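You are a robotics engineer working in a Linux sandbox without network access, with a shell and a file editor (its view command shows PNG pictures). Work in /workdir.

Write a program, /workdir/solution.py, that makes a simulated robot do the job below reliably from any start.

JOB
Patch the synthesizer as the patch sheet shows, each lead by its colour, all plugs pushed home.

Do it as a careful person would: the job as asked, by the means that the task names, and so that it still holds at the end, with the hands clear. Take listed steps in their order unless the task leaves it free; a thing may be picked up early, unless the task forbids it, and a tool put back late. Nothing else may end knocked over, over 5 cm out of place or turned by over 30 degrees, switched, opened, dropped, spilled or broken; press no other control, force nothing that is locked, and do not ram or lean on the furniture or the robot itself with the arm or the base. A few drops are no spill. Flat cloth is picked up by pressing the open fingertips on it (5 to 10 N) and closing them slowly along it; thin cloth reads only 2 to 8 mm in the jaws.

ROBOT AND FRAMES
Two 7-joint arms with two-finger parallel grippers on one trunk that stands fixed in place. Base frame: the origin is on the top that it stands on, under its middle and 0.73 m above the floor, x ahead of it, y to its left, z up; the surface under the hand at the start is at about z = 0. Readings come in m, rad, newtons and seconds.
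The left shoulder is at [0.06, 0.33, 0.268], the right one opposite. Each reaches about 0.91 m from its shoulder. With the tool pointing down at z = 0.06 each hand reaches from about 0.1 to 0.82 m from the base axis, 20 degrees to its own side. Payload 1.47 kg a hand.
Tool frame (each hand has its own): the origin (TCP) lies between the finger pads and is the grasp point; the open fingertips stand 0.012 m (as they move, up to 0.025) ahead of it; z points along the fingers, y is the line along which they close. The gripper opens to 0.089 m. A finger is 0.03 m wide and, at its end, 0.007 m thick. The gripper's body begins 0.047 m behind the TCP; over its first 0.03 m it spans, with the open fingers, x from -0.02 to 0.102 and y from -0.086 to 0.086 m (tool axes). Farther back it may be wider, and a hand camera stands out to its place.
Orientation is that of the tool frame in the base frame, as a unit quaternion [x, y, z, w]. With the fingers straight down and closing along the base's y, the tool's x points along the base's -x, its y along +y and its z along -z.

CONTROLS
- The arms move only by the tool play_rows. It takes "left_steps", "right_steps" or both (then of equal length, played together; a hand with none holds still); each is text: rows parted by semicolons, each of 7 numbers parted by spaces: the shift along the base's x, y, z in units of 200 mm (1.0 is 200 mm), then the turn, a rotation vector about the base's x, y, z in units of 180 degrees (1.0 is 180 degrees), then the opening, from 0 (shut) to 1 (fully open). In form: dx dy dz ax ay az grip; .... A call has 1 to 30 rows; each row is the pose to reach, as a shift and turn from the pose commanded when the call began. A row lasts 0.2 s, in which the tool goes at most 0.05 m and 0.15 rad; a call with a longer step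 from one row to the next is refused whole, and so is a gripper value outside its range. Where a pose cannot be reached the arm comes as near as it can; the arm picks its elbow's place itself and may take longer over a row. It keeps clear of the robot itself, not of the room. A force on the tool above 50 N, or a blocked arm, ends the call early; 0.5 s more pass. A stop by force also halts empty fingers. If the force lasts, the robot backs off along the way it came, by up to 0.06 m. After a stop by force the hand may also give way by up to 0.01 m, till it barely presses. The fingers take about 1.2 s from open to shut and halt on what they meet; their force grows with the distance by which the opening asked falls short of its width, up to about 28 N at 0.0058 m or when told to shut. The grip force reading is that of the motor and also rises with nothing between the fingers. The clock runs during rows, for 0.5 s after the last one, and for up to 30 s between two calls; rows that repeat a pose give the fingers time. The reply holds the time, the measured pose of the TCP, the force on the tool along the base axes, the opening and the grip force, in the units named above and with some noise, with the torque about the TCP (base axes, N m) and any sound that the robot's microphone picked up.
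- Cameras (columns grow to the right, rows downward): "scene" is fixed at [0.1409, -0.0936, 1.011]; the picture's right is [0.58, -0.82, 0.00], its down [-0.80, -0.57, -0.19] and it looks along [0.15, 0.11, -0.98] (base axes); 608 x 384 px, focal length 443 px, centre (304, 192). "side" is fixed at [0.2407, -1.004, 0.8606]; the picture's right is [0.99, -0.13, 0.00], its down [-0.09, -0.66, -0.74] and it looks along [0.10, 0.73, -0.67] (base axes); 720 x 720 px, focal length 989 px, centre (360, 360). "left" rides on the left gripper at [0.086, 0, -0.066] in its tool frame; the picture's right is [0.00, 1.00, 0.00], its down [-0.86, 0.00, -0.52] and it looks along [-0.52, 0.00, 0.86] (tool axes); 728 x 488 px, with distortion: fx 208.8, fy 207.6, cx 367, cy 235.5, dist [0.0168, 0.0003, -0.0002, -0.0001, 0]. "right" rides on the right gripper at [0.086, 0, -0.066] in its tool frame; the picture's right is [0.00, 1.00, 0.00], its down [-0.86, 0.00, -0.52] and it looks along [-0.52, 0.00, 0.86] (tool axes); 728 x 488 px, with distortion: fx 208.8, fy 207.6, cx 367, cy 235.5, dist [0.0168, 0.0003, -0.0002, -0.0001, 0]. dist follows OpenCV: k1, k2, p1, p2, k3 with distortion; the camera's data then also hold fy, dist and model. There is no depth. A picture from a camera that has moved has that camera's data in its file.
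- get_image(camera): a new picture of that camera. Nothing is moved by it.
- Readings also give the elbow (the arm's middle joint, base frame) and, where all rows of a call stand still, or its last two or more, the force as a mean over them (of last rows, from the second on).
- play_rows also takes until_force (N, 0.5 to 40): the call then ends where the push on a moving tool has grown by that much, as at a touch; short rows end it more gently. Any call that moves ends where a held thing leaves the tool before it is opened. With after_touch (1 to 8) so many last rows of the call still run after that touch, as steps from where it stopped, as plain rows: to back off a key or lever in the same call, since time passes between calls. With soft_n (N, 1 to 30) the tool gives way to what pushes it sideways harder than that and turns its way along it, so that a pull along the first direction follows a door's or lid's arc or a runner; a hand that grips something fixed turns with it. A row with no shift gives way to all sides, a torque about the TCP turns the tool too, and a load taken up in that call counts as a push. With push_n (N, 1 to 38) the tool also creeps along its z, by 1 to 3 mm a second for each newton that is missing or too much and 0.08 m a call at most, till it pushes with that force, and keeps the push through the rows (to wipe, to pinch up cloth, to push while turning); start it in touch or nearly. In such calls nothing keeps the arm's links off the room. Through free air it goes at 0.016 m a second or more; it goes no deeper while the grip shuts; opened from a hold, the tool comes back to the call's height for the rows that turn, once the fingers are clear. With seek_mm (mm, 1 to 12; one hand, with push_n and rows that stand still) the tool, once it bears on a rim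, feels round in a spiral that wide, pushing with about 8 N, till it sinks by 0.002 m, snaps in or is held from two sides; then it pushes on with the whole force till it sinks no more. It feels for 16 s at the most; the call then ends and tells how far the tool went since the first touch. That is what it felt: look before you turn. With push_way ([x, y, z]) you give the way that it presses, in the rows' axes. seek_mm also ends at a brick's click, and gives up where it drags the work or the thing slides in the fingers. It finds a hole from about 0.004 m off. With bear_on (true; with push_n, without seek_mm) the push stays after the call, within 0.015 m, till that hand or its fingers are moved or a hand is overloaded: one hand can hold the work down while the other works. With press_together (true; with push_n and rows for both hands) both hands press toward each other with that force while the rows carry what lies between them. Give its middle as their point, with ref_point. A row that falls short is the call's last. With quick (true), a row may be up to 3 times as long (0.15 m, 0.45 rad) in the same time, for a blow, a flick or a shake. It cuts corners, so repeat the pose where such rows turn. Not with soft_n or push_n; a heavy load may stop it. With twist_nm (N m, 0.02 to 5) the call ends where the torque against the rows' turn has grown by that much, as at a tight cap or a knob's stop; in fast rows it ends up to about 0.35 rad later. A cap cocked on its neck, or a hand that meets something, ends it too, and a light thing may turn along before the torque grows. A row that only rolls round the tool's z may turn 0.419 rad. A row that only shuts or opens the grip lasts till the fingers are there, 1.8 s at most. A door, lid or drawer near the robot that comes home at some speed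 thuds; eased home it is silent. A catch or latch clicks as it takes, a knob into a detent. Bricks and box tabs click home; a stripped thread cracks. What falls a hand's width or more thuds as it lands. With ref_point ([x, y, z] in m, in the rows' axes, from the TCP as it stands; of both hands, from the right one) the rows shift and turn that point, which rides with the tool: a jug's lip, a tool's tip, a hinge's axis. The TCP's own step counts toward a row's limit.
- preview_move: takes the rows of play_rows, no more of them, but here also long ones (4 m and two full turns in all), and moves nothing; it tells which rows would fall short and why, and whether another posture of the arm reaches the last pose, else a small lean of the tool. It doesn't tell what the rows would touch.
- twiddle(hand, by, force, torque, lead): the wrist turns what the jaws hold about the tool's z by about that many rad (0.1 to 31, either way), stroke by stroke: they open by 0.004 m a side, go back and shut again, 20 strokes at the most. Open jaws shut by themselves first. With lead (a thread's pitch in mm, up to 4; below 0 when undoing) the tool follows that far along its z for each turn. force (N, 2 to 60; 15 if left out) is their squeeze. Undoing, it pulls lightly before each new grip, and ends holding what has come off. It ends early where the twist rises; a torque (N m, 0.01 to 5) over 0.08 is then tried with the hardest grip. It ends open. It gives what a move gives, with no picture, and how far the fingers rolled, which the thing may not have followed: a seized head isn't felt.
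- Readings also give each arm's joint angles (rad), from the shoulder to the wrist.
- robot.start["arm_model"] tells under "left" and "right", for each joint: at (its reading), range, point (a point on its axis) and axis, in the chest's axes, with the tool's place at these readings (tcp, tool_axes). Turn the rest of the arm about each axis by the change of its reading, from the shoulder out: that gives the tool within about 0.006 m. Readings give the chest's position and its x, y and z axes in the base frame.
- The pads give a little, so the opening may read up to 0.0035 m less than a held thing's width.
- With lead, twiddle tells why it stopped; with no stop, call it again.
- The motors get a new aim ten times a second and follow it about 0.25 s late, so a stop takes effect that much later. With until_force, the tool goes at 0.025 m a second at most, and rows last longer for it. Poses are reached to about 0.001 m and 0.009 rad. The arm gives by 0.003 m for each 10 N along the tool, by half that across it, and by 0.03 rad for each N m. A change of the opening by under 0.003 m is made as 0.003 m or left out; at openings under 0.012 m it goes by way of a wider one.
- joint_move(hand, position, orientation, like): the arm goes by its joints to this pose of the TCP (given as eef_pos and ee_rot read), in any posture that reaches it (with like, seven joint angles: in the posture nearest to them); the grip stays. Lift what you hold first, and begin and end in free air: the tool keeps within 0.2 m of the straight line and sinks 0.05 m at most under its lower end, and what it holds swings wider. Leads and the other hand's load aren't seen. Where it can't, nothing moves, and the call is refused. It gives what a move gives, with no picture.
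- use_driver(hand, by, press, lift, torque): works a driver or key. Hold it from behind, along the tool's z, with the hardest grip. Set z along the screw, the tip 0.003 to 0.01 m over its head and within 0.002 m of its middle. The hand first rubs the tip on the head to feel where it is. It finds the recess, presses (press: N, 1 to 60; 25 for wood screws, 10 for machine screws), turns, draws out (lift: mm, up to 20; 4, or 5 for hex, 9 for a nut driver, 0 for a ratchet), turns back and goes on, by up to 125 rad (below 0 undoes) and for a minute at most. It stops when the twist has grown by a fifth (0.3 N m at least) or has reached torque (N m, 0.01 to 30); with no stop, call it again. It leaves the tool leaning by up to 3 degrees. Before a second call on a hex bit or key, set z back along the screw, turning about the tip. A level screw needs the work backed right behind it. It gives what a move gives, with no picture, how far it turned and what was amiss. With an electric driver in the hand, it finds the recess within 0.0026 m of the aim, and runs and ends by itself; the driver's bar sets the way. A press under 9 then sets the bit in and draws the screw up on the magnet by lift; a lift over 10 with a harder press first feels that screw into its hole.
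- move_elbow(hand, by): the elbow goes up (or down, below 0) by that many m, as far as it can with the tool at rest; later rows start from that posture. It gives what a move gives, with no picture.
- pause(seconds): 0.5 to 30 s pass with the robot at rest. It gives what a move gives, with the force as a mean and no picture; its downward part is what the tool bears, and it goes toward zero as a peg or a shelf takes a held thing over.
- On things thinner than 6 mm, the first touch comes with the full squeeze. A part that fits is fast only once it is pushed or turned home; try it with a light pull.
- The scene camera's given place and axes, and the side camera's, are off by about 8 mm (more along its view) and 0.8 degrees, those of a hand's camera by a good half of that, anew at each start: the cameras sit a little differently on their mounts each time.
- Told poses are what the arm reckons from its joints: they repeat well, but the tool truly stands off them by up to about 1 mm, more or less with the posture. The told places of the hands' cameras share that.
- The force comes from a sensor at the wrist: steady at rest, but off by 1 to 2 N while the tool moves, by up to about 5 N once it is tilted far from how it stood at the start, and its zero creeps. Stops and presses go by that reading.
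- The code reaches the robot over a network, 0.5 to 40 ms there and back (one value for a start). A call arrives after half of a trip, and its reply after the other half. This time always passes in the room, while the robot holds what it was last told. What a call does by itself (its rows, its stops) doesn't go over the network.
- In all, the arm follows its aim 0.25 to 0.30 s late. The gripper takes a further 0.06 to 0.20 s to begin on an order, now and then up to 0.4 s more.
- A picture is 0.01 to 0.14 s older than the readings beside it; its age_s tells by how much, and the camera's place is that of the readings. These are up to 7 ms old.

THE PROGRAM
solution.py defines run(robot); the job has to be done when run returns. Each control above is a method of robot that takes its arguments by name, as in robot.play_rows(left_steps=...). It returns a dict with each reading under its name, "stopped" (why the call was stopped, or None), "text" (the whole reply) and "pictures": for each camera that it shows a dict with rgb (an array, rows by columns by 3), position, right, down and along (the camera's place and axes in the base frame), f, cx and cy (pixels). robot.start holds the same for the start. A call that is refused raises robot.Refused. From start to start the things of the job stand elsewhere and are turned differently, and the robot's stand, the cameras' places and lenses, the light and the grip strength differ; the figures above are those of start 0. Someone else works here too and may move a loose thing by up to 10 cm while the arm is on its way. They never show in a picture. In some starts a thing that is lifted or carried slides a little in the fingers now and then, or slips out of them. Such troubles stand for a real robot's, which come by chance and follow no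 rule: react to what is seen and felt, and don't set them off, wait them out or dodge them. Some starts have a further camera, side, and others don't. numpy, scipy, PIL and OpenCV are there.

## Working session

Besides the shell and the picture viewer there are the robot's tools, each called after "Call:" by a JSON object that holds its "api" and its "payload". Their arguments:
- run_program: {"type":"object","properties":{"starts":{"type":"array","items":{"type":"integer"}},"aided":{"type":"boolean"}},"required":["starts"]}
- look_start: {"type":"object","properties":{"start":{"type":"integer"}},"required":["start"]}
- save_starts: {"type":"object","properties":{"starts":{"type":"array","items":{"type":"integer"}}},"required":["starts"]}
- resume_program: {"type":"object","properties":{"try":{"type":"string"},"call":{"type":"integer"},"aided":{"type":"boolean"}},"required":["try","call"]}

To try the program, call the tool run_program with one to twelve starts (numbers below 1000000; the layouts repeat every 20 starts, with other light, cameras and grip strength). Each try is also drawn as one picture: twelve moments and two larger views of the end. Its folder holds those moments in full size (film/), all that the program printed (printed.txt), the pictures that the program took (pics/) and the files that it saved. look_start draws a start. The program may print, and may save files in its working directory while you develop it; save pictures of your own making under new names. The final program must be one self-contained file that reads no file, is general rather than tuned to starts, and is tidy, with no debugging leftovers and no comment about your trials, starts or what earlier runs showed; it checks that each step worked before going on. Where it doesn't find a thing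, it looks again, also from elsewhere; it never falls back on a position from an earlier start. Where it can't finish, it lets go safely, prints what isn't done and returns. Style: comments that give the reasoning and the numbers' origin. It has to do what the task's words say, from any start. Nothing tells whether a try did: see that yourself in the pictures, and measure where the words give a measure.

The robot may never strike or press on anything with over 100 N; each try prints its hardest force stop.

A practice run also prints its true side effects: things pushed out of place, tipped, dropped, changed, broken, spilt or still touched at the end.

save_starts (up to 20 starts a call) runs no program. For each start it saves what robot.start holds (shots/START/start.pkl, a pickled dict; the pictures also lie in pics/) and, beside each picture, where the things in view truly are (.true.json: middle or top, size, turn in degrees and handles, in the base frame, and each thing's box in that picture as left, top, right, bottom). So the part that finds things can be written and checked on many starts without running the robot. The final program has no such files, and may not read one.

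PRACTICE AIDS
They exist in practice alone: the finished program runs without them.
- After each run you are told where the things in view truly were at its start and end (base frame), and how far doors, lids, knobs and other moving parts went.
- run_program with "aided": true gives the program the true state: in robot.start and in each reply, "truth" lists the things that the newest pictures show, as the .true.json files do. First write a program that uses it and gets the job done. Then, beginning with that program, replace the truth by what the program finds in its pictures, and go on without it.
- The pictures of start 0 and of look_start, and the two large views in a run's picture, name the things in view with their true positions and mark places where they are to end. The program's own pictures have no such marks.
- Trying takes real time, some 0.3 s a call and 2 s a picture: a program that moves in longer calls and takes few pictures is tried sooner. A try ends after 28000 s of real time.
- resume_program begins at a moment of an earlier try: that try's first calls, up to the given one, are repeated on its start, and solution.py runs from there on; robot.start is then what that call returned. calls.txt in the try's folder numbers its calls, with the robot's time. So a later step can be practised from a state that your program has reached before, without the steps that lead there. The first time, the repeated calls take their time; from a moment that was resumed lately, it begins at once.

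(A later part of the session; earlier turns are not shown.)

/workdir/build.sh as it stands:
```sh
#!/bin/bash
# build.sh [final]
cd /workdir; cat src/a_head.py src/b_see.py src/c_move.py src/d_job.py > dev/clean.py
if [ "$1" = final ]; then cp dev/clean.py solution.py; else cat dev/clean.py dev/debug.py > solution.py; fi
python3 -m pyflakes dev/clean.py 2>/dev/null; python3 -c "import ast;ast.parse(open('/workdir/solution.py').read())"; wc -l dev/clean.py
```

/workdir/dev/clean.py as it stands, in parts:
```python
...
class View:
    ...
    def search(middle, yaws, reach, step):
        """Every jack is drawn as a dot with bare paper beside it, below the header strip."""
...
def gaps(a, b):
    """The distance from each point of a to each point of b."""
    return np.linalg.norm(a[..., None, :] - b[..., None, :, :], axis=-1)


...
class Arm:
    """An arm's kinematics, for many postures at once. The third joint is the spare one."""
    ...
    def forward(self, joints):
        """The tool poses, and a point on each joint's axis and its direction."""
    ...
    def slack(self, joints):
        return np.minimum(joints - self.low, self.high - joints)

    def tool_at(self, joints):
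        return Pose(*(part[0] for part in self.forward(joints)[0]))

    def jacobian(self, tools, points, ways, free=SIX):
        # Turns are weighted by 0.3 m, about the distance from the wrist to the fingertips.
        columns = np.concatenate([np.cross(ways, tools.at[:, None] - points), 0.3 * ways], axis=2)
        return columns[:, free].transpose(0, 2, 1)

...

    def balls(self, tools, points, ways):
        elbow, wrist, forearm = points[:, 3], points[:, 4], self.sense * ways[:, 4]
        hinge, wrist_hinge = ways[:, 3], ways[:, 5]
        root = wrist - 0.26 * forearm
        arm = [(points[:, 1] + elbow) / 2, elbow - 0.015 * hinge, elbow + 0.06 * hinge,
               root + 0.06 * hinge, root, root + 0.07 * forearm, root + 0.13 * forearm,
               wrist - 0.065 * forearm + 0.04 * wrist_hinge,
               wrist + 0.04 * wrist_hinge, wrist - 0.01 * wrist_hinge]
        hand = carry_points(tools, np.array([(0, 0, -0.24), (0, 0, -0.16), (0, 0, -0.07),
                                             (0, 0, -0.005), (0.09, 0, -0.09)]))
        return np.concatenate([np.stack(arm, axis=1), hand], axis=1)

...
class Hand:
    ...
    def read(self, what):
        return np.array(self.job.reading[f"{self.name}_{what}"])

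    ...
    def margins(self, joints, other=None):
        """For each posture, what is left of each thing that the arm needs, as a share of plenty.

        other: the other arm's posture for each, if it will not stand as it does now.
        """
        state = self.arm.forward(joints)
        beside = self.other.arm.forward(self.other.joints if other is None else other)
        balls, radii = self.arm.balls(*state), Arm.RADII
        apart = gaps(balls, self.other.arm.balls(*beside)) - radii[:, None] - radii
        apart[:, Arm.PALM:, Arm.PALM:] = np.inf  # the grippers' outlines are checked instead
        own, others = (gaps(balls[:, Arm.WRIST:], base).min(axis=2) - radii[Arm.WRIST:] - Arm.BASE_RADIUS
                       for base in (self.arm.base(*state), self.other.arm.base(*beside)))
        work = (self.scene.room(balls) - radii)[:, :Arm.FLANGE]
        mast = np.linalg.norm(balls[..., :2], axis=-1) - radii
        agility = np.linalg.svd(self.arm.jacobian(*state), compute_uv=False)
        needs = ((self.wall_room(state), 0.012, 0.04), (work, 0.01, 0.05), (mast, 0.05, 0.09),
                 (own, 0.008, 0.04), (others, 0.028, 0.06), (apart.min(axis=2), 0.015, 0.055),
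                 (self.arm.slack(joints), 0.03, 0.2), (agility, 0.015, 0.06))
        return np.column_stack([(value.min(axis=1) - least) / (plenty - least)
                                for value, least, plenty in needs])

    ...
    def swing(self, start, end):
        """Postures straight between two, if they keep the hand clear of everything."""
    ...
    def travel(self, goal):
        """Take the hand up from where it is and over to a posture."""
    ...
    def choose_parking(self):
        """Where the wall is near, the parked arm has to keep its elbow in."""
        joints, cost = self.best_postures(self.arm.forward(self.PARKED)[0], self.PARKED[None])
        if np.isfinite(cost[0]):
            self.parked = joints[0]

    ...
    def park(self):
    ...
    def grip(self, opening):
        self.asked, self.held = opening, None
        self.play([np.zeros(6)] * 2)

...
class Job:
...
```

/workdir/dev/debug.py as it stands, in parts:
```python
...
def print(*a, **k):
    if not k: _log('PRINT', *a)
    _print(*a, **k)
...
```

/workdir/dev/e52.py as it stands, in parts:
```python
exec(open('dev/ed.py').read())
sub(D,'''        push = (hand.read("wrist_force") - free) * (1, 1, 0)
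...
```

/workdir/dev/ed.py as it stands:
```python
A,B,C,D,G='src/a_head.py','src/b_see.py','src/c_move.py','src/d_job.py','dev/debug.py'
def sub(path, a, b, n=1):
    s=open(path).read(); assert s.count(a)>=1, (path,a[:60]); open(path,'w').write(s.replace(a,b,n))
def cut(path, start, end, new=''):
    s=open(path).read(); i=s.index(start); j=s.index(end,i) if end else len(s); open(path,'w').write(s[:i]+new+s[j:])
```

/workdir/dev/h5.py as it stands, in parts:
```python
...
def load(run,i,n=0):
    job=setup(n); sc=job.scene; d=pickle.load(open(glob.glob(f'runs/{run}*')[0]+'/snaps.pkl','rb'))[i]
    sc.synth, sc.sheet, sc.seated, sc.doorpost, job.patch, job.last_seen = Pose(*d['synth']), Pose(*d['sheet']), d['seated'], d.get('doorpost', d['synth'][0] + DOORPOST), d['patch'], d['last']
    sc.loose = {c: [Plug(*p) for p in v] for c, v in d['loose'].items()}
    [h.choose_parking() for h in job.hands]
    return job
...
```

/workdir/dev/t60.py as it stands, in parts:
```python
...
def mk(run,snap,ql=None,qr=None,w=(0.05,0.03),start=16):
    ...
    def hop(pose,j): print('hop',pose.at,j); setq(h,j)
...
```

```bash
cd /workdir && cat > dev/t64.py <<'P'
exec(open('dev/t60.py').read().split("if __name__")[0])
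import re,glob
job=mk('038_start356',8)
rows=[]
for f in sorted(glob.glob('runs/03[1238]*/log.txt')):
    ctx=''
    for l in open(f):
        if not l[7:8]==' ': ctx=l[7:].strip()[:20]
        m=re.search(r'joint (.) #\d+ t\d+ \[.*?\] q \[(.*?)\] (?:dq([\d.]+))?',l)
        if m: rows.append((f.split('/')[1],m.group(1),np.array(list(map(float,m.group(2).split()))),float(m.group(3) or 0),ctx))
Q=np.array([r[2] for r in rows]); t,p,w=job.left.arm.forward(Q); wr=p[:,4]-p[:,1]; r=np.hypot(wr[:,0],wr[:,1])
dq=np.array([x[3] for x in rows])
print(len(r),np.histogram(r,[0,.05,.08,.1,.12,.14,.16,.18,.2,.25,1])[0])
seen=[]
for i in np.argsort(r):
    if r[i]>0.175: break
    if any(np.abs(Q[i]-s).max()<0.15 for s in seen): continue
    seen.append(Q[i]); print('r%.3f'%r[i],rows[i][0][4:],rows[i][1],Q[i],'dq',dq[i],wr[i],rows[i][4])
print(job.left.arm.points, job.left.arm.ways)
P
python3 dev/t64.py | cut -c1-170 | head -70
```

```text
18738 [    6    14    70   154   313   571   684   896  4518 11512]
r0.035 start207 l [-0.61 -1.36  0.    2.67  0.24  1.71  2.05] dq 0.01 [0.029 0.02  0.276] find_loose green
r0.036 start207 l [-0.6  -1.51  0.    2.92  0.24  1.61  2.05] dq 0.01 [0.03  0.021 0.201] find_loose green
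r0.040 start113 r [ 0.48 -1.4  -0.01  2.77 -0.23  1.62 -2.17] dq 0.03 [ 0.037 -0.016  0.246] find_loose yellow
r0.061 start85 r [ 2.07 -1.26 -0.17  2.44 -0.34  1.43 -1.7 ] dq 0.04 [ 0.039 -0.047  0.337] find_loose yellow
r0.063 start103 l [-0.76 -1.25 -0.    2.65  0.25  1.66  1.89] dq 0.0 [0.045 0.043 0.277] find_loose blue
r0.063 start103 l [-0.76 -1.36  0.01  2.89  0.26  1.53  1.86] dq 0.01 [0.047 0.042 0.204] find_loose blue
r0.070 start215 l [ 1.05 -1.23 -0.    2.66 -0.23  1.58 -2.11] dq 0.0 [ 0.035 -0.06   0.272] find_loose blue
r0.070 start209 r [ 0.95 -1.51  0.28  2.77  0.16  1.64 -2.64] dq 0.06 [-0.049 -0.05   0.239] find_loose yellow
r0.070 start207 l [-0.44 -1.26  0.01  2.73  0.19  1.67  1.46] dq 0.01 [0.064 0.028 0.251] find_loose green
r0.071 start100 l [ 0.36 -1.1   0.14  2.29 -0.57  1.69  2.37] dq 0.57 [ 0.029 -0.065  0.376] find_loose blue
r0.074 start103 l [-0.47 -1.15 -0.    2.52  0.19  1.48  1.18] dq 0.01 [0.066 0.034 0.312] find_loose green
r0.076 start84 l [-0.57 -1.3  -0.01  2.89  0.22  1.44  2.03] dq 0.02 [0.062 0.043 0.2  ] find_loose green
r0.077 start84 l [-0.57 -1.2  -0.02  2.65  0.22  1.58  2.05] dq 0.03 [0.061 0.046 0.273] find_loose green
r0.079 start209 r [ 0.79 -1.48  0.29  2.67  0.21  1.69 -2.76] dq 0.04 [-0.055 -0.057  0.267] find_loose yellow
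r0.081 start118 r [ 0.24 -1.27  0.    2.88  0.    1.53 -1.85] dq 0.01 [ 0.079 -0.019  0.201] find_loose yellow
r0.081 start353 r [ 0.57 -1.4   0.29  2.76  0.12  1.56 -2.48] dq 0.03 [-0.008 -0.081  0.239] find_loose yellow
r0.082 start118 r [ 0.24 -1.16  0.    2.6   0.    1.7  -1.85] dq 0.01 [ 0.079 -0.019  0.287] find_loose yellow
r0.082 start103 l [-0.62 -1.24  0.01  2.81  0.19  1.52  1.47] dq 0.01 [0.068 0.046 0.223] find_loose blue
r0.085 start202 r [ 1.14 -1.19  0.    2.7  -0.26  1.65 -1.49] dq 0.01 [ 0.035 -0.077  0.256] find_loose yellow
r0.086 start82 r [ 0.82 -1.36  0.29  2.72 -0.13  1.44 -2.21] dq 0.02 [-0.027 -0.081  0.249] inspect
r0.086 start209 l [-0.42 -1.16  0.    2.64  0.22  1.5   2.21] dq 0.01 [0.079 0.035 0.273] find_loose blue
r0.087 start202 r [-0.1  -1.22  0.    2.82  1.    1.52  2.44] dq 0.01 [0.087 0.009 0.217] regrip blue
r0.090 start202 r [-0.28 -1.19  0.    2.76  0.99  1.69  2.37] dq 0.0 [0.086 0.025 0.235] regrip blue
r0.091 start215 l [ 0.86 -1.13 -0.    2.61 -0.19  1.37 -2.13] dq 0.01 [ 0.06  -0.069  0.281] find_loose blue
r0.092 start356 l [ 0.93 -0.63  0.1   1.51  2.58 -1.27 -0.16] dq 2.66 [ 0.018 -0.09   0.544] PRINT An arm has tou
r0.092 start103 l [ 0.68 -1.3   0.28  2.71  0.02  1.64 -1.86] dq 0.05 [-0.004 -0.091  0.25 ] find_loose blue
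r0.093 start205 r [ 1.71 -1.02 -0.08  2.33 -0.51  1.42 -1.45] dq 0.04 [ 0.016 -0.091  0.36 ] find_loose yellow
r0.093 start349 r [ 1.72 -1.03  0.    2.38 -0.06  1.61 -1.71] dq 0.02 [-0.014 -0.092  0.346] find_loose yellow
r0.094 start357 r [ 2.11 -1.09 -0.15  2.44 -0.25  1.74 -1.49] dq 0.03 [ 0.002 -0.094  0.329] find_loose yellow
r0.095 start207 r [ 1.16 -1.13  0.    2.64 -0.22  1.77 -0.96] dq 0.0 [ 0.038 -0.087  0.271] find_loose yellow
r0.095 start202 r [-0.34 -1.15  0.    2.7   0.94  1.72  2.13] dq 0.0 [0.089 0.032 0.252] regrip blue
r0.095 start205 r [ 0.85 -1.2   0.21  2.66  0.12  1.64 -2.22] dq 0.04 [ 0.006 -0.095  0.264] find_loose yellow
r0.097 start209 l [-0.87 -1.29  0.29  2.84  0.53  1.51  1.83] dq 0.02 [0.096 0.012 0.207] find_loose blue
r0.097 start100 l [-0.18 -1.06  0.22  2.25 -0.19  1.32  1.08] dq 0.01 [ 0.068 -0.069  0.381] find_loose blue
r0.097 start342 r [ 0.68 -1.17  0.22  2.56 -0.12  1.3  -2.21] dq 0.04 [ 0.013 -0.096  0.294] inspect
r0.098 start210 r [ 2.33 -1.26 -0.27  2.81 -0.52  1.62 -1.43] dq 0.06 [-0.006 -0.098  0.216] find_loose yellow
r0.100 start210 r [ 2.51 -1.21 -0.27  2.57 -0.52  1.82 -1.35] dq 0.08 [-0.   -0.1   0.29] find_loose yellow
r0.101 start340 r [-0.51 -1.13  0.    2.71  0.96  1.88  2.22] dq 0.0 [0.088 0.049 0.247] regrip yellow
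r0.101 start202 r [ 1.06 -1.08 -0.    2.57 -0.    1.65 -2.61] dq 0.0 [ 0.05  -0.088  0.289] find_loose yellow
r0.102 start342 r [ 1.08 -1.13 -0.01  2.73 -0.01  1.54 -2.6 ] dq 0.03 [ 0.05  -0.089  0.24 ] find_loose yellow
r0.102 start205 r [ 1.14 -1.14 -0.01  2.77 -0.29  0.75 -2.75] dq 0.03 [ 0.045 -0.092  0.227] regrip green
r0.104 start116 r [ 1.14 -1.07  0.    2.57  0.    1.64 -0.95] dq 0.01 [ 0.044 -0.095  0.288] find_loose green
r0.105 start116 r [ 1.15 -1.13  0.    2.78  0.    1.49 -0.95] dq 0.0 [ 0.043 -0.096  0.223] find_loose green
r0.105 start115 l [-0.97 -1.1  -0.    2.67  0.52  1.53  1.64] dq 0.01 [0.059 0.087 0.257] find_loose green
r0.105 start215 l [-0.93 -1.15 -0.    2.94  0.53  1.32  1.57] dq 0.01 [0.063 0.084 0.169] find_loose green
r0.106 start209 l [-0.69 -1.18  0.23  2.76  0.43  1.5   1.04] dq 0.02 [0.106 0.013 0.228] find_loose blue
r0.107 start357 r [-0.24 -1.23  0.3   2.84  0.28  1.51 -2.25] dq 0.01 [ 0.097 -0.046  0.202] find_loose yellow
r0.109 start85 r [ 1.24 -0.94 -0.1   2.24 -0.21  1.13 -1.93] dq 0.01 [ 0.068 -0.085  0.38 ] find_loose yellow
r0.110 start108 l [ 0.62 -1.19  0.28  2.7  -0.25  1.71 -1.4 ] dq 0.02 [ 0.023 -0.107  0.246] find_loose green
r0.110 start85 r [ 2.35 -1.07  0.03  2.63 -0.48  1.71 -1.35] dq 0.06 [-0.083 -0.072  0.268] find_loose yellow
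r0.111 start82 l [-0.19 -1.18  0.26  2.79  0.74  1.31 -2.8 ] dq 0.07 [ 0.101 -0.044  0.217] inspect
r0.111 start202 r [ 0.74 -1.09 -0.    2.73 -0.22  0.96 -0.68] dq 0.01 [ 0.082 -0.075  0.236] plug_in yellow
r0.113 start212 l [-0.04 -1.18 -0.28  2.8   0.74  1.53  2.38] dq 0.03 [0.089 0.07  0.212] regrip blue
r0.113 start343 l [ 0.79 -1.09  0.01  2.76 -0.18  1.66 -0.78] dq 0.01 [ 0.078 -0.082  0.225] find_loose green
r0.114 start202 r [-0.22 -1.05  0.    2.61  0.8   1.5   1.48] dq 0.01 [0.111 0.025 0.272] regrip blue
r0.114 start89 r [ 1.47 -1.03  0.01  2.55 -0.23  1.73 -1.17] dq 0.03 [ 0.008 -0.114  0.291] find_loose yellow
r0.114 start114 l [ 0.8  -1.02  0.01  2.52 -0.17  1.82 -0.79] dq 0.03 [ 0.077 -0.084  0.3  ] find_loose green
r0.115 start103 l [-0.71 -1.09  0.    2.95  0.55  1.16  1.72] dq 0.01 [0.087 0.075 0.159] find_loose green
r0.115 start115 r [ 1.17 -1.09 -0.    2.82 -0.25  1.32 -1.93] dq 0.0 [ 0.045 -0.106  0.204] find_loose yellow
r0.116 start115 r [ 1.17 -1.04  0.01  2.6  -0.24  1.48 -1.97] dq 0.01 [ 0.042 -0.107  0.275] find_loose yellow
r0.116 start357 r [ 0.03 -1.06 -0.09  2.64  0.08  1.66 -1.  ] dq 0.02 [0.113 0.022 0.262] find_loose yellow
r0.116 start215 l [-0.88 -1.09 -0.    2.87  0.48  1.34  1.05] dq 0.01 [0.074 0.089 0.187] find_loose green
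r0.116 start106 r [ 1.8  -1.09  0.02  2.88 -0.49  1.49 -1.25] dq 0.03 [-0.03  -0.112  0.183] find_loose yellow
r0.116 start103 l [-0.34 -0.96 -0.    2.37  0.13  1.28  0.29] dq 0.01 [0.109 0.039 0.342] find_loose green
r0.116 start103 l [-0.76 -1.06  0.    2.68  0.51  1.39  1.8 ] dq 0.0 [0.084 0.08  0.25 ] find_loose green
r0.116 start103 l [ 0.93 -1.17  0.3   2.71 -0.01  1.13 -2.55] dq 0.01 [-0.012 -0.116  0.24 ] inspect
r0.117 start209 r [ 0.82 -1.07 -0.01  2.74 -0.18  0.97 -2.79] dq 0.01 [ 0.081 -0.083  0.23 ] inspect
r0.117 start204 r [ 0.4  -1.02 -0.    2.55 -0.    1.6  -2.22] dq 0.0 [ 0.108 -0.045  0.289] find_loose yellow
r0.117 start103 l [-0.44 -1.02  0.01  2.55  0.1   1.66  1.08] dq 0.01 [0.107 0.047 0.289] find_loose greenTraceback (most recent call last):
  File "/workdir/dev/t64.py", line 18, in <module>
    seen.append(Q[i]); print('r%.3f'%r[i],rows[i][0][4:],rows[i][1],Q[i],'dq',dq[i],wr[i],rows[i][4])
                       ~~~~~^^^^^^^^^^^^^^^^^^^^^^^^^^^^^^^^^^^^^^^^^^^^^^^^^^^^^^^^^^^^^^^^^^^^^^^^^
BrokenPipeError: [Errno 32] Broken pipe
```

```bash
cd /workdir && cat > dev/t65.py <<'P'
exec(open('dev/t64.py').read().split("print(len(r)")[0])
d=np.linalg.norm(wr-[0,0,0.4],axis=1)
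print(np.histogram(d,[0,.1,.12,.14,.16,.18,.2,.22,.24,.26,1])[0])
import collections
for lim in (0.14,0.17,0.2,0.24):
    print(lim,collections.Counter(rows[i][4].split()[0] if rows[i][4] else '' for i in np.flatnonzero(d<lim)))
q=job.left.parked; t,p,w=job.left.arm.forward(q); print(p[0,4]-p[0,1])
for i in np.flatnonzero((dq>0.25)&(np.abs(Q[:,1])>0.12)): print(rows[i][0][4:],rows[i][1],Q[i],'dq',dq[i],'d%.3f'%d[i],rows[i][4])
pickle.dump(Q[(t:=job.left.arm.forward(Q)[0].at[:,2])>0.3],open('dev/high_q.pkl','wb'))
P
python3 dev/t65.py | cut -c1-200 | head -50
```

```text
[    5     5    10    49   159   393   626  1181  3842 12468]
0.14 Counter({'find_loose': 20})
0.17 Counter({'find_loose': 99, 'inspect': 7, 'regrip': 6})
0.2 Counter({'find_loose': 447, 'regrip': 88, 'inspect': 74, 'plug_in': 8, 'let_go': 2, 'survey': 1, 'PRINT': 1})
0.24 Counter({'find_loose': 1486, 'regrip': 529, 'inspect': 212, 'take': 87, 'plug_in': 80, 'survey': 16, 'PRINT': 10, 'let_go': 5, 'calibrate': 2, 'draw_out': 1})
[0.256 0.    0.388]
start100 l [ 0.36 -1.1   0.14  2.29 -0.57  1.69  2.37] dq 0.57 d0.075 find_loose blue
start356 l [ 0.93 -0.63  0.1   1.51  2.58 -1.27 -0.16] dq 2.66 d0.171 PRINT An arm has tou
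start356 l [-0.25 -0.6   0.59  1.58  2.88 -0.32 -1.51] dq 1.16 d0.246 plug_in blue
start356 l [-0.17 -0.5   0.71  1.68  2.2  -0.24 -1.2 ] dq 0.68 d0.285 plug_in blue
start357 l [ 0.36 -1.09  0.14  2.29 -0.57  1.69  2.37] dq 0.57 d0.078 find_loose blue
```

```bash
cd /workdir && cat > dev/e53.py <<'P'
exec(open('dev/ed.py').read())
sub(C,'''        agility = np.linalg.svd(self.arm.jacobian(*state), compute_uv=False)
''','''        agility = np.linalg.svd(self.arm.jacobian(*state), compute_uv=False)
        # With the wrist high over the shoulder, the robot may take quite another posture than asked.
        overhead = gaps(state[1][:, [4]], state[1][:, [1]] + 0.4 * Z)[:, 0]
''',1)
sub(C,'''(self.arm.slack(joints), 0.03, 0.2), (agility, 0.015, 0.06))''','''(self.arm.slack(joints), 0.03, 0.2), (agility, 0.015, 0.06), (overhead, 0.17, 0.22))''',1)
P
python3 dev/e53.py; ./build.sh
python3 - <<'P'
import pickle,numpy as np
Q=pickle.load(open('/workdir/dev/high_q.pkl','rb'))
exec(open('/workdir/dev/t60.py').read().split("if __name__")[0])
job=mk('038_start356',8); t,p,w=job.left.arm.forward(Q); d=np.linalg.norm(p[:,4]-p[:,1]-[0,0,0.4],axis=1)
ok=(d>0.17)&(d<0.26)&(t.at[:,1]>0.1)
S=Q[ok][np.random.default_rng(1).choice(ok.sum(),70,replace=False)]
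open('/workdir/dev/x_flip2.py','w').write('''
STARTS=%r
def run(robot):
    np.set_printoptions(precision=2,suppress=True,linewidth=200)
    job=Job(robot); h=job.right; out=open('hops.txt','w')
    job.scene.doorpost=np.array([0.114,0.477,0])
    for g in job.hands: g.grip(0.05); g.choose_parking()
    for g in job.hands: g.park()
    def raw(q,tag):
        a=h.joints; t=job.reading['clock']
        try: h.hop(h.arm.tool_at(q),q); note=''
        except Trouble as e: note=str(e)[:150]
        dq=np.abs(h.joints-q).max()
        print(tag,'from',a,'like',q,'got',h.joints,'dq %%.2f dt %%.1f'%%(dq,job.reading['clock']-t),note,file=out,flush=True)
        if dq>0.4: print(tag,'like',q,'got',h.joints,note)
    rng=np.random.default_rng(6)
    for q0 in STARTS:
        q0=np.array(q0)
        try: h.travel(q0)
        except Trouble: continue
        n=0
        for _ in range(600):
            q0=h.joints
            q=q0+rng.normal(0,0.35,7)+rng.normal(0,0.3)*np.array([-1,0,1,0,0,0,0])
            p=h.arm.forward(q)[1][0]; d=np.linalg.norm(p[4]-p[1]-0.4*Z)
            if d>0.25 or np.abs(q-q0).max()>0.9 or h.swing(q0,q) is None: continue
            n+=1; raw(q,'rand')
            if n==7: break
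'''%S.round(2).tolist())
P
cat dev/clean.py dev/x_flip2.py > solution.py
```

```text
2181 dev/clean.py
```

Call:
{"api": "resume_program", "payload": {"try": "038_start356", "call": 1}}

```text
start 356: the program ran to its end; ended at 1048 s after 622 calls; force stops 0; side effects: none; picture: runs/040_start356/film.png
truly, at the start (base frame, m): yellow synthesizer lead middle [0.414, -0.238, 0.013]; yellow synthesizer plug middle [0.274, -0.216, 0.017], turned -90.0 degrees; yellow synthesizer plug middle [0.274, -0.26, 0.017], turned -90.0 degrees; green synthesizer lead middle [0.414, 0.287, 0.013]; green synthesizer plug middle [0.273, 0.309, 0.017], turned -90.0 degrees; green synthesizer plug middle [0.273, 0.265, 0.017], turned -90.0 degrees; red synthesizer lead middle [0.414, -0.333, 0.013]; red synthesizer plug middle [0.274, -0.311, 0.017], turned -90.0 degrees; red synthesizer plug middle [0.274, -0.355, 0.017], turned -90.0 degrees; blue synthesizer lead middle [0.414, 0.192, 0.013]; blue synthesizer plug middle [0.273, 0.214, 0.017], turned -90.0 degrees; blue synthesizer plug middle [0.273, 0.17, 0.017], turned -90.0 degrees; desktop synthesizer middle [0.37, -0.023, 0.045], turned -90.0 degrees; synthesizer kit board middle [0.37, -0.023, 0.005], turned -90.0 degrees; patch sheet middle [0.645, -0.023, 0.133], turned -90.0 degrees
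truly, at the end (base frame, m): yellow synthesizer lead middle [0.414, -0.238, 0.013]; yellow synthesizer plug middle [0.274, -0.216, 0.017], turned -90.0 degrees; yellow synthesizer plug middle [0.274, -0.26, 0.017], turned -90.0 degrees; green synthesizer lead middle [0.414, 0.287, 0.013]; green synthesizer plug middle [0.273, 0.309, 0.017], turned -90.0 degrees; green synthesizer plug middle [0.273, 0.265, 0.017], turned -90.0 degrees; red synthesizer lead middle [0.414, -0.333, 0.013]; red synthesizer plug middle [0.274, -0.311, 0.017], turned -90.0 degrees; red synthesizer plug middle [0.274, -0.355, 0.017], turned -90.0 degrees; blue synthesizer lead middle [0.414, 0.192, 0.013]; blue synthesizer plug middle [0.273, 0.214, 0.017], turned -90.0 degrees; blue synthesizer plug middle [0.273, 0.17, 0.017], turned -90.0 degrees
rand like [ 0.33 -0.98  0.23  2.71  0.59  2.37 -1.57] got [ 1.01 -1.04  0.2   2.7   0.61  1.81 -1.52] the robot refused a move: it found no way there; nothing moved
rand like [ 0.81 -0.88 -0.67  2.02  0.97  1.16 -2.66] got [ 1.22 -0.19 -1.5   1.46 -1.71 -1.64  0.32] 
rand like [ 0.86 -1.44  0.19  2.9  -0.04  0.12 -1.17] got [ 1.86 -0.95  0.1   2.57  1.64 -1.04 -2.92] 
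rand like [ 0.38 -1.13 -0.61  2.25  0.42  1.29 -2.13] got [-0.33 -0.79 -0.39  2.19  0.88  1.68 -2.54] 
rand like [-0.36 -1.09  0.48  2.55 -0.93  1.35 -2.55] got [ 0.22 -0.9   0.22  2.51 -1.18  1.77 -2.35] 
rand like [ 0.43 -1.66 -0.3   2.9   0.52  1.1  -1.9 ] got [-0.14 -0.81 -0.24  2.6  -2.16 -1.36  0.41] 
rand like [ 0.25 -1.63 -0.31  2.87 -0.49  0.67 -2.46] got [-0.59 -0.99 -0.2   2.47 -2.27 -0.87 -0.64] 
rand like [ 0.13 -1.33  0.45  2.75 -0.89  1.16 -2.25] got [ 0.63 -1.13  0.27  2.71 -1.15  1.57 -2.03] 
rand like [ 0.76 -1.01 -0.54  2.29 -1.05 -0.21 -1.84] got [ 0.04 -0.68 -0.35  2.11 -1.38 -0.78 -1.12] 
rand like [ 0.04 -0.53  0.02  1.93 -0.7   2.91  2.96] got [-0.07 -0.48  0.32  1.68 -0.57  2.89  2.34] the robot refused a move: it found no way there; nothing moved
rand like [-0.13 -0.48 -0.27  1.47  0.3   2.87  2.77] got [-0.07 -0.48  0.32  1.68 -0.57  2.89  2.34] the robot refused a move: it found no way there; nothing moved
rand like [-0.89 -0.85  0.31  2.53  0.47  2.25  0.47] got [-0.47 -0.95  0.16  2.5   0.21  1.81  0.44] the robot refused a move: it found no way there; nothing moved
rand like [-0.01 -1.26 -0.25  2.69  1.    2.85 -2.95] got [ 0.14 -1.22 -0.48  2.76  1.37  2.53 -2.52] the robot refused a move: it found no way there; nothing moved
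rand like [-0.01 -1.5   0.48  2.89  0.63 -0.01 -0.7 ] got [ 0.91 -0.94  0.3   2.63  1.51 -0.99 -1.85] 
rand like [ 0.25 -1.27 -0.07  2.77  1.4   1.06 -0.15] got [ 0.05 -0.64 -0.17  2.56 -1.65 -1.32  2.52] 
rand like [-0.14 -1.36 -0.38  2.67 -1.48 -1.33  2.24] got [ 0.18 -0.68 -0.29  2.38 -1.38 -1.25  2.19] the robot refused a move: it found no way there; nothing moved
```

```bash
cd /workdir && cat > dev/t66.py <<'P'
exec(open('dev/t60.py').read().split("if __name__")[0])
import re
job=mk('038_start356',8); h=job.right
rows=[]
for f in ('039','040'):
  for l in open('runs/%s_start356/hops.txt'%f):
    if l.startswith('back'): continue
    a,q,g=[np.array(list(map(float,x.split()))) for x in re.findall(r'\[(.*?)\]',l)][:3]
    t,p,w=h.arm.forward(q); wr=p[0,4]-p[0,1]
    front=np.cross(w[0,1],Z); front*=np.sign(np.cross(h.arm.forward(np.zeros(7))[2][0,1],Z)[0])
    ag=np.linalg.svd(h.arm.jacobian(t,p,w),compute_uv=False).min()
    ag7=np.linalg.svd(h.arm.jacobian(t,p,w,Arm.SEVEN),compute_uv=False).min()
    rows.append(dict(a=a,q=q,g=g,dq=np.abs(q-g).max(),wr=wr,rad=wr@front,ag=ag,ag7=ag7,ref='refused' in l,tcp=t.at[0],hop=np.abs(a-q).max(),d=np.linalg.norm(wr-0.4*Z),r=np.hypot(*wr[:2])))
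print(len(rows))
for r in sorted(rows,key=lambda r:r['rad']):
    if r['dq']>0.25 and not r['ref']: print('rad%.3f r%.3f d%.3f'%(r['rad'],r['r'],r['d']),r['q'].round(2),'dq %.2f hop %.2f ag %.3f %.3f'%(r['dq'],r['hop'],r['ag'],r['ag7']),r['wr'])
ok=[r for r in rows if not r['ref']]
for key,edges in (('rad',[-1,0,.04,.06,.08,.1,.12,.14,.16,.2,1]),('ag',[0,.02,.03,.04,.05,.06,.08,1]),('ag7',[0,.03,.04,.05,.06,.07,.08,.1,1])):
    v=np.array([r[key] for r in ok]); b=np.array([r['dq']>0.25 for r in ok])
    print(key,edges,np.histogram(v,edges)[0],np.histogram(v[b],edges)[0])
v=np.array([r['q'][1] for r in ok]); e=[-2,-1.4,-1.2,-1.1,-1,-.9,-.8,-.7,0]; print(e,np.histogram(v,e)[0],np.histogram(v[b],e)[0])
P
python3 dev/t66.py
```

```text
559
rad-0.019 r0.216 d0.233 [-0.42 -1.23  0.64  2.3   0.15  1.05 -0.02] dq 0.39 hop 0.37 ag 0.024 0.137 [0.07  0.204 0.313]
rad-0.018 r0.035 d0.041 [-0.58 -1.18 -0.08  2.13 -0.01  1.19  2.2 ] dq 2.76 hop 0.66 ag 0.024 0.132 [-0.032 -0.016  0.421]
rad-0.018 r0.067 d0.099 [ 0.07 -1.03  0.16  1.89 -0.36  0.99  2.54] dq 2.84 hop 0.51 ag 0.018 0.117 [-0.022  0.063  0.474]
rad-0.003 r0.139 d0.139 [ 0.08 -1.12 -0.37  2.13 -0.21  1.54  2.23] dq 0.57 hop 0.60 ag 0.030 0.141 [ 0.008 -0.139  0.399]
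rad-0.001 r0.157 d0.162 [-0.43 -1.18 -0.44  2.25  0.11  1.48  2.57] dq 0.49 hop 0.66 ag 0.032 0.145 [-0.066 -0.142  0.36 ]
rad0.003 r0.034 d0.035 [-0.09 -1.16  0.09  2.18  0.57  1.5   1.68] dq 2.86 hop 0.88 ag 0.026 0.143 [0.006 0.034 0.409]
rad0.003 r0.062 d0.208 [ 0.43 -1.66 -0.3   2.9   0.52  1.1  -1.9 ] dq 2.68 hop 0.76 ag 0.031 0.124 [ 0.029 -0.055  0.201]
rad0.004 r0.211 d0.221 [ 0.38 -1.13 -0.61  2.25  0.42  1.29 -2.13] dq 0.71 hop 0.72 ag 0.027 0.137 [ 0.082 -0.194  0.332]
rad0.004 r0.067 d0.202 [ 0.25 -1.63 -0.31  2.87 -0.49  0.67 -2.46] dq 1.82 hop 0.38 ag 0.032 0.135 [ 0.02  -0.064  0.209]
rad0.006 r0.118 d0.118 [ 0.05 -1.1  -0.31  2.12  0.22  1.51  2.17] dq 1.02 hop 0.58 ag 0.034 0.139 [ 0.012 -0.117  0.409]
rad0.007 r0.046 d0.102 [ 0.42 -1.38 -0.15  2.55  0.12  1.39  2.58] dq 0.51 hop 0.86 ag 0.039 0.154 [ 0.025 -0.039  0.309]
rad0.011 r0.224 d0.225 [ 0.31 -0.99 -0.61  2.07 -0.01  1.27  2.51] dq 0.66 hop 0.61 ag 0.033 0.126 [ 0.079 -0.21   0.376]
rad0.015 r0.080 d0.080 [ 0.36 -1.13  0.21  2.19 -0.32  1.06  2.25] dq 2.61 hop 0.61 ag 0.036 0.132 [-0.014  0.079  0.4  ]
rad0.032 r0.138 d0.237 [ 0.48 -1.41 -0.57  2.77  1.29  2.18 -2.42] dq 0.35 hop 0.57 ag 0.025 0.113 [ 0.09  -0.105  0.207]
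rad0.032 r0.247 d0.248 [ 0.81 -0.88 -0.67  2.02  0.97  1.16 -2.66] dq 2.98 hop 0.64 ag 0.021 0.119 [ 0.2   -0.146  0.375]
rad0.033 r0.104 d0.237 [-0.01 -1.5   0.48  2.89  0.63 -0.01 -0.7 ] dq 1.15 hop 0.64 ag 0.033 0.087 [0.034 0.098 0.187]
rad0.040 r0.044 d0.046 [-0.39 -1.06 -0.05  2.16 -0.12  1.35  2.12] dq 2.93 hop 0.54 ag 0.053 0.137 [ 0.03  -0.033  0.413]
rad0.046 r0.051 d0.076 [-0.19 -0.95 -0.06  1.98  0.01  1.69  2.15] dq 3.35 hop 0.43 ag 0.058 0.137 [ 0.04  -0.032  0.455]
rad0.048 r0.062 d0.208 [ 0.86 -1.44  0.19  2.9  -0.04  0.12 -1.17] dq 1.75 hop 0.78 ag 0.041 0.121 [0.001 0.062 0.201]
rad0.049 r0.121 d0.213 [ 0.13 -1.33  0.45  2.75 -0.89  1.16 -2.25] dq 0.50 hop 0.61 ag 0.041 0.132 [0.034 0.116 0.224]
rad0.058 r0.195 d0.207 [ 0.76 -1.01 -0.54  2.29 -1.05 -0.21 -1.84] dq 0.72 hop 0.52 ag 0.015 0.049 [ 0.17  -0.094  0.329]
rad0.059 r0.216 d0.245 [ 0.43 -1.03 -0.65  2.39  0.57  1.22  2.76] dq 0.31 hop 0.58 ag 0.048 0.135 [ 0.14  -0.164  0.283]
rad0.062 r0.062 d0.092 [ 0.16 -1.16  0.    2.46  0.43  1.2   2.29] dq 2.39 hop 0.64 ag 0.060 0.147 [0.061 0.01  0.331]
rad0.063 r0.064 d0.067 [ 0.55 -0.99  0.04  2.13 -0.19  1.03  2.08] dq 2.66 hop 0.61 ag 0.058 0.129 [0.045 0.046 0.418]
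rad0.069 r0.104 d0.109 [ 0.08 -0.92  0.2   2.04 -0.08  1.29  2.14] dq 0.41 hop 0.41 ag 0.063 0.128 [0.062 0.083 0.432]
rad0.072 r0.074 d0.178 [ 0.25 -1.27 -0.07  2.77  1.4   1.06 -0.15] dq 3.05 hop 0.62 ag 0.041 0.124 [0.074 0.001 0.238]
rad0.080 r0.163 d0.211 [-0.36 -1.09  0.48  2.55 -0.93  1.35 -2.55] dq 0.58 hop 0.38 ag 0.054 0.137 [0.125 0.105 0.266]
rad0.083 r0.112 d0.112 [-0.49 -0.95  0.2   2.17  0.57  1.32  2.15] dq 0.48 hop 0.58 ag 0.068 0.138 [0.109 0.028 0.398]
rad0.093 r0.095 d0.095 [ 0.31 -0.93 -0.05  2.16  0.12  0.9   1.69] dq 2.40 hop 0.86 ag 0.066 0.129 [0.095 0.01  0.404]
rad [-1, 0, 0.04, 0.06, 0.08, 0.1, 0.12, 0.14, 0.16, 0.2, 1] [ 31  45  37  39  59  53  46  58 116  69] [ 5 12  5  4  3  0  0  0  0  0]
ag [0, 0.02, 0.03, 0.04, 0.05, 0.06, 0.08, 1] [ 19  36  44  52  72 122 208] [2 7 8 4 5 3 0]
ag7 [0, 0.03, 0.04, 0.05, 0.06, 0.07, 0.08, 0.1, 1] [  1   3   8  13  19  27  62 420] [ 0  0  1  0  0  0  1 27]
[-2, -1.4, -1.2, -1.1, -1, -0.9, -0.8, -0.7, 0] [ 10  24  18  40  49  69  90 253] [5 4 7 6 6 1 0 0]
```

```bash
cd /workdir && cat > dev/t67.py <<'P'
exec(open('dev/t64.py').read().split("print(len(r)")[0])
front=np.cross(w[:,1],Z); s=np.sign(np.cross(job.left.arm.forward(np.zeros(7))[2][0,1],Z)[0]); print('sign left',s, 'right',np.sign(np.cross(job.right.arm.forward(np.zeros(7))[2][0,1],Z)[0]), job.left.arm.sense, job.right.arm.sense)
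rad=np.sum(wr*front,axis=1)*s
e=[-1,0,.04,.06,.08,.1,.11,.12,.14,.16,.2,1]
print(e,np.histogram(rad,e)[0])
import collections
for lim in (0.06,0.1,0.11,0.12,0.14,0.16):
    print(lim,collections.Counter(rows[i][4].split()[0] if rows[i][4] else '' for i in np.flatnonzero(rad<lim)))
for i in np.flatnonzero(rad<0.115):
    if rows[i][4].split()[0] not in ('find_loose','inspect','plug_in'): print(rows[i][0][4:],rows[i][1],Q[i],'dq',dq[i],'rad%.3f'%rad[i],wr[i],rows[i][4])
P
python3 dev/t67.py | cut -c1-220 | head -70
```

```text
sign left 1.0 right 1.0 -1.0 1.0
[-1, 0, 0.04, 0.06, 0.08, 0.1, 0.11, 0.12, 0.14, 0.16, 0.2, 1] [    1    18    54    46   152   107   126   423   675  1942 15194]
0.06 Counter({'find_loose': 64, 'inspect': 7, 'take': 2})
0.1 Counter({'find_loose': 200, 'inspect': 32, 'regrip': 27, 'take': 4, 'leave': 3, 'calibrate': 2, 'bring': 1, 'PRINT': 1, 'plug_in': 1})
0.11 Counter({'find_loose': 284, 'regrip': 42, 'inspect': 35, 'take': 5, 'leave': 3, 'survey': 3, 'calibrate': 2, 'plug_in': 2, 'bring': 1, 'PRINT': 1})
0.12 Counter({'find_loose': 375, 'regrip': 49, 'inspect': 46, 'plug_in': 11, 'survey': 11, 'take': 5, 'leave': 3, 'calibrate': 2, 'bring': 1, 'PRINT': 1})
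0.14 Counter({'find_loose': 624, 'regrip': 119, 'inspect': 99, 'survey': 31, 'take': 21, 'plug_in': 18, 'leave': 6, 'draw_out': 4, 'calibrate': 2, 'bring': 2, 'PRINT': 1})
0.16 Counter({'find_loose': 1042, 'regrip': 254, 'inspect': 120, 'survey': 73, 'plug_in': 53, 'take': 28, 'leave': 18, 'calibrate': 5, 'bring': 4, 'draw_out': 4, 'PRINT': 1})
start82 l [-0.32 -0.23  1.21  2.2   0.05  1.19 -2.21] dq 0.0 rad0.094 [ 0.2   -0.303  0.18 ] calibrate
start82 l [-0.32 -0.56  0.9   2.1   0.06  1.8   2.21] dq 0.0 rad0.105 [ 0.195 -0.255  0.286] regrip green
start82 l [-0.2  -0.9   0.61  2.37  0.5   1.53 -0.21] dq 0.01 rad0.097 [ 0.135 -0.175  0.286] regrip blue
start82 l [ 0.01 -0.68  0.89  2.46  1.26  0.44  0.23] dq 0.02 rad0.113 [ 0.111 -0.256  0.189] regrip blue
start82 l [ 0.21 -0.72  0.89  2.58  0.88  0.28  0.58] dq 0.03 rad0.113 [ 0.062 -0.252  0.158] regrip blue
start84 l [ 0.08 -1.09  0.3   2.74  0.5   1.3   0.82] dq 0.0 rad0.107 [ 0.1   -0.084  0.222] regrip green
start84 l [ 0.53 -1.08  0.31  2.91  0.26  0.86  0.99] dq 0.01 rad0.113 [ 0.065 -0.111  0.163] regrip green
start100 r [-0.49 -1.12 -0.    2.7   0.94  1.86  2.13] dq 0.0 rad0.102 [0.09  0.048 0.249] regrip yellow
start100 r [-0.51 -1.13  0.    2.71  0.96  1.88  2.22] dq 0.0 rad0.101 [0.088 0.049 0.247] regrip yellow
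start100 r [-0.33 -1.18  0.    2.77  0.99  1.73  2.31] dq 0.0 rad0.093 [0.088 0.03  0.231] regrip yellow
start100 r [-0.15 -1.21  0.    2.84  1.    1.56  2.38] dq 0.01 rad0.091 [0.09  0.014 0.21 ] regrip yellow
start100 r [-0.28 -1.2  -0.    2.8   0.99  1.67  2.33] dq 0.0 rad0.090 [0.087 0.025 0.223] regrip yellow
start100 r [-0.44 -1.16 -0.    2.74  0.97  1.82  2.26] dq 0.01 rad0.095 [0.086 0.041 0.239] regrip yellow
start101 r [ 2.6  -0.73 -0.87  2.22 -0.98  2.03 -0.72] dq 0.1 rad0.080 [ 0.078 -0.285  0.27 ] leave yellow
start103 r [ 2.59 -0.7  -0.86  2.23 -0.99  2.01 -0.73] dq 0.1 rad0.092 [ 0.069 -0.287  0.266] leave yellow
start106 l [ 0.88 -1.04  0.61  2.77 -0.13  1.65 -1.86] dq 0.01 rad0.102 [-0.045 -0.169  0.177] survey
start115 l [ 0.11 -0.99  0.84  2.95  0.63  1.05 -2.52] dq 0.06 rad0.095 [ 0.078 -0.154  0.093] bring blue ('IN', 2)
start115 l [-0.15 -1.11 -0.3   2.71  0.72  1.67  2.32] dq 0.01 rad0.100 [0.087 0.093 0.234] regrip blue
start115 l [ 0.05 -1.2  -0.32  2.81  0.7   1.48  2.44] dq 0.03 rad0.087 [0.09  0.07  0.208] regrip blue
start115 l [-0.09 -1.16 -0.28  2.76  0.73  1.59  2.37] dq 0.04 rad0.093 [0.086 0.078 0.224] regrip blue
start115 l [-0.16 -1.11 -0.3   2.7   0.71  1.68  2.32] dq 0.01 rad0.099 [0.085 0.094 0.237] regrip blue
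start116 l [ 0.87 -0.98  0.6   2.75 -0.15  1.62 -1.83] dq 0.01 rad0.112 [-0.038 -0.178  0.178] survey
start116 r [-0.49 -1.12 -0.    2.7   0.94  1.86  2.13] dq 0.01 rad0.102 [0.09  0.048 0.249] regrip yellow
start116 r [-0.51 -1.13  0.    2.71  0.96  1.88  2.22] dq 0.0 rad0.101 [0.088 0.049 0.247] regrip yellow
start116 r [-0.33 -1.18  0.    2.78  0.98  1.73  2.3 ] dq 0.0 rad0.094 [0.089 0.03  0.228] regrip yellow
start116 r [-0.15 -1.2   0.    2.84  1.    1.56  2.38] dq 0.0 rad0.093 [0.092 0.014 0.209] regrip yellow
start116 r [-0.27 -1.19  0.    2.79  0.98  1.66  2.34] dq 0.0 rad0.092 [0.089 0.025 0.225] regrip yellow
start116 r [-0.43 -1.15  0.    2.73  0.97  1.82  2.26] dq 0.0 rad0.097 [0.088 0.041 0.242] regrip yellow
start118 l [ 0.87 -0.99  0.61  2.75 -0.15  1.62 -1.83] dq 0.01 rad0.110 [-0.041 -0.178  0.178] survey
start202 l [-0.3  -0.25  1.2   2.22  0.05  1.19 -2.21] dq 0.01 rad0.094 [ 0.193 -0.303  0.176] calibrate
start202 l [-0.33 -0.55  0.9   2.09  0.06  1.81  2.22] dq 0.0 rad0.106 [ 0.199 -0.253  0.288] regrip green
start202 l [ 0.   -0.7   0.9   2.47  1.28  0.43  0.23] dq 0.01 rad0.108 [ 0.108 -0.255  0.187] regrip blue
start202 r [-0.34 -1.15  0.    2.7   0.94  1.72  2.13] dq 0.0 rad0.095 [0.089 0.032 0.252] regrip blue
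start202 r [-0.35 -1.18  0.    2.74  0.99  1.76  2.33] dq 0.0 rad0.091 [0.085 0.031 0.241] regrip blue
start202 r [-0.09 -1.21  0.    2.82  1.    1.52  2.43] dq 0.01 rad0.090 [0.089 0.008 0.217] regrip blue
start202 r [ 0.04 -1.21  0.    2.85  1.    1.39  2.48] dq 0.01 rad0.091 [ 0.091 -0.004  0.206] regrip blue
start202 r [-0.1  -1.22  0.    2.82  1.    1.52  2.44] dq 0.01 rad0.087 [0.087 0.009 0.217] regrip blue
start202 r [-0.28 -1.19  0.    2.76  0.99  1.69  2.37] dq 0.0 rad0.090 [0.086 0.025 0.235] regrip blue
start202 r [-0.22 -1.05  0.    2.61  0.8   1.5   1.48] dq 0.01 rad0.114 [0.111 0.025 0.272] regrip blue
start202 l [-0.61 -0.46  0.83  1.71  0.59  0.69 -1.97] dq 0.06 rad0.100 [ 0.252 -0.186  0.409] take yellow
start202 l [-0.51 -0.41  0.99  1.58  0.64  0.66 -1.51] dq 0.02 rad0.053 [ 0.208 -0.263  0.423] take yellow
start204 l [-0.84 -1.09  0.32  2.91  0.83  1.21  1.69] dq 0.02 rad0.111 [0.122 0.039 0.163] survey
start205 r [ 1.14 -1.14 -0.01  2.77 -0.29  0.75 -2.75] dq 0.03 rad0.102 [ 0.045 -0.092  0.227] regrip green
start205 r [ 1.13 -1.1  -0.01  2.78 -0.3   0.72 -2.74] dq 0.02 rad0.112 [ 0.05  -0.1    0.219] regrip green
start207 l [ 1.02 -1.01  0.59  2.76 -0.11  1.72 -1.74] dq 0.01 rad0.108 [-0.063 -0.165  0.179] survey
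start212 l [-0.15 -1.11 -0.3   2.71  0.72  1.67  2.32] dq 0.01 rad0.100 [0.087 0.093 0.234] regrip blue
start212 l [-0.04 -1.18 -0.28  2.8   0.74  1.53  2.38] dq 0.03 rad0.091 [0.089 0.07  0.212] regrip blue
start212 l [-0.09 -1.16 -0.3   2.77  0.72  1.59  2.37] dq 0.01 rad0.093 [0.086 0.082 0.219] regrip blue
start212 l [-0.2  -1.1  -0.3   2.7   0.72  1.7   2.29] dq 0.0 rad0.102 [0.084 0.098 0.236] regrip blue
start215 l [-0.14 -1.13 -0.28  2.74  0.73  1.64  2.34] dq 0.02 rad0.098 [0.087 0.084 0.227] regrip blue
start215 l [ 0.04 -1.2  -0.32  2.81  0.7   1.49  2.44] dq 0.03 rad0.087 [0.09  0.071 0.208] regrip blue
start215 l [-0.1  -1.15 -0.28  2.77  0.74  1.6   2.35] dq 0.04 rad0.096 [0.088 0.078 0.219] regrip blue
start215 l [-0.18 -1.1  -0.3   2.7   0.72  1.69  2.3 ] dq 0.01 rad0.102 [0.086 0.096 0.236] regrip blue
start340 r [-0.49 -1.12  0.    2.69  0.94  1.86  2.13] dq 0.01 rad0.102 [0.09  0.048 0.253] regrip yellow
start340 r [-0.51 -1.13  0.    2.71  0.96  1.88  2.22] dq 0.0 rad0.101 [0.088 0.049 0.247] regrip yellow
start340 r [-0.15 -1.2   0.    2.84  1.    1.56  2.37] dq 0.01 rad0.093 [0.092 0.014 0.209] regrip yellow
start340 r [-0.28 -1.2  -0.    2.81  0.99  1.68  2.33] dq 0.0 rad0.091 [0.088 0.025 0.219] regrip yellow
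start340 r [-0.44 -1.16 -0.    2.74  0.97  1.83  2.26] dq 0.01 rad0.095 [0.086 0.041 0.239] regrip yellow
start342 l [-0.44 -0.61  0.89  2.05  0.56  1.56  1.43] dq 0.03 rad0.086 [ 0.207 -0.239  0.308] regrip green
start342 l [-0.3  -0.57  0.83  1.84  0.66  1.04 -2.14] dq 0.04 rad0.080 [ 0.164 -0.261  0.38 ] take yellow
start342 l [-0.15 -0.57  0.94  1.82  0.71  1.12 -1.98] dq 0.02 rad0.047 [ 0.096 -0.315  0.367] take yellow
start342 l [-0.   -0.57  0.63  1.62  0.12  1.02 -0.92] dq 0.03 rad0.080 [ 0.08  -0.235  0.471] take yellow
```

```bash
cd /workdir && cat > dev/e54.py <<'P'
exec(open('dev/ed.py').read())
sub(C,'''        # With the wrist high over the shoulder, the robot may take quite another posture than asked.
        overhead = gaps(state[1][:, [4]], state[1][:, [1]] + 0.4 * Z)[:, 0]
''','''        ahead = self.arm.wrist_lead(*state)[:, None]
''',1)
sub(C,'''(overhead, 0.17, 0.22))''','''(ahead, 0.1, 0.15))''',1)
sub(C,'''    def balls(self, tools, points, ways):
''','''    def wrist_lead(self, tools, points, ways):
        """How far the wrist is out in the direction that the shoulder faces. Under 0.1 m, near the
        shoulder's singular posture, joint_move may take quite another posture than the one asked."""
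        return np.sum((points[:, 4] - points[:, 1]) * np.cross(ways[:, 1], Z), axis=1)

    def balls(self, tools, points, ways):
''',1)
P
python3 dev/e54.py; ./build.sh; 
python3 - <<'P'
t=open('/workdir/dev/x_flip2.py').read()
t=t.replace("p=h.arm.forward(q)[1][0]; d=np.linalg.norm(p[4]-p[1]-0.4*Z)","d=h.arm.wrist_lead(*h.arm.forward(q))[0]").replace("d>0.25","d>0.15").replace("default_rng(6)","default_rng(7)").replace("range(600)","range(1500)")
open('/workdir/dev/x_flip3.py','w').write(t)
P
cat dev/clean.py dev/x_flip3.py > solution.py
```

```text
2185 dev/clean.py
```

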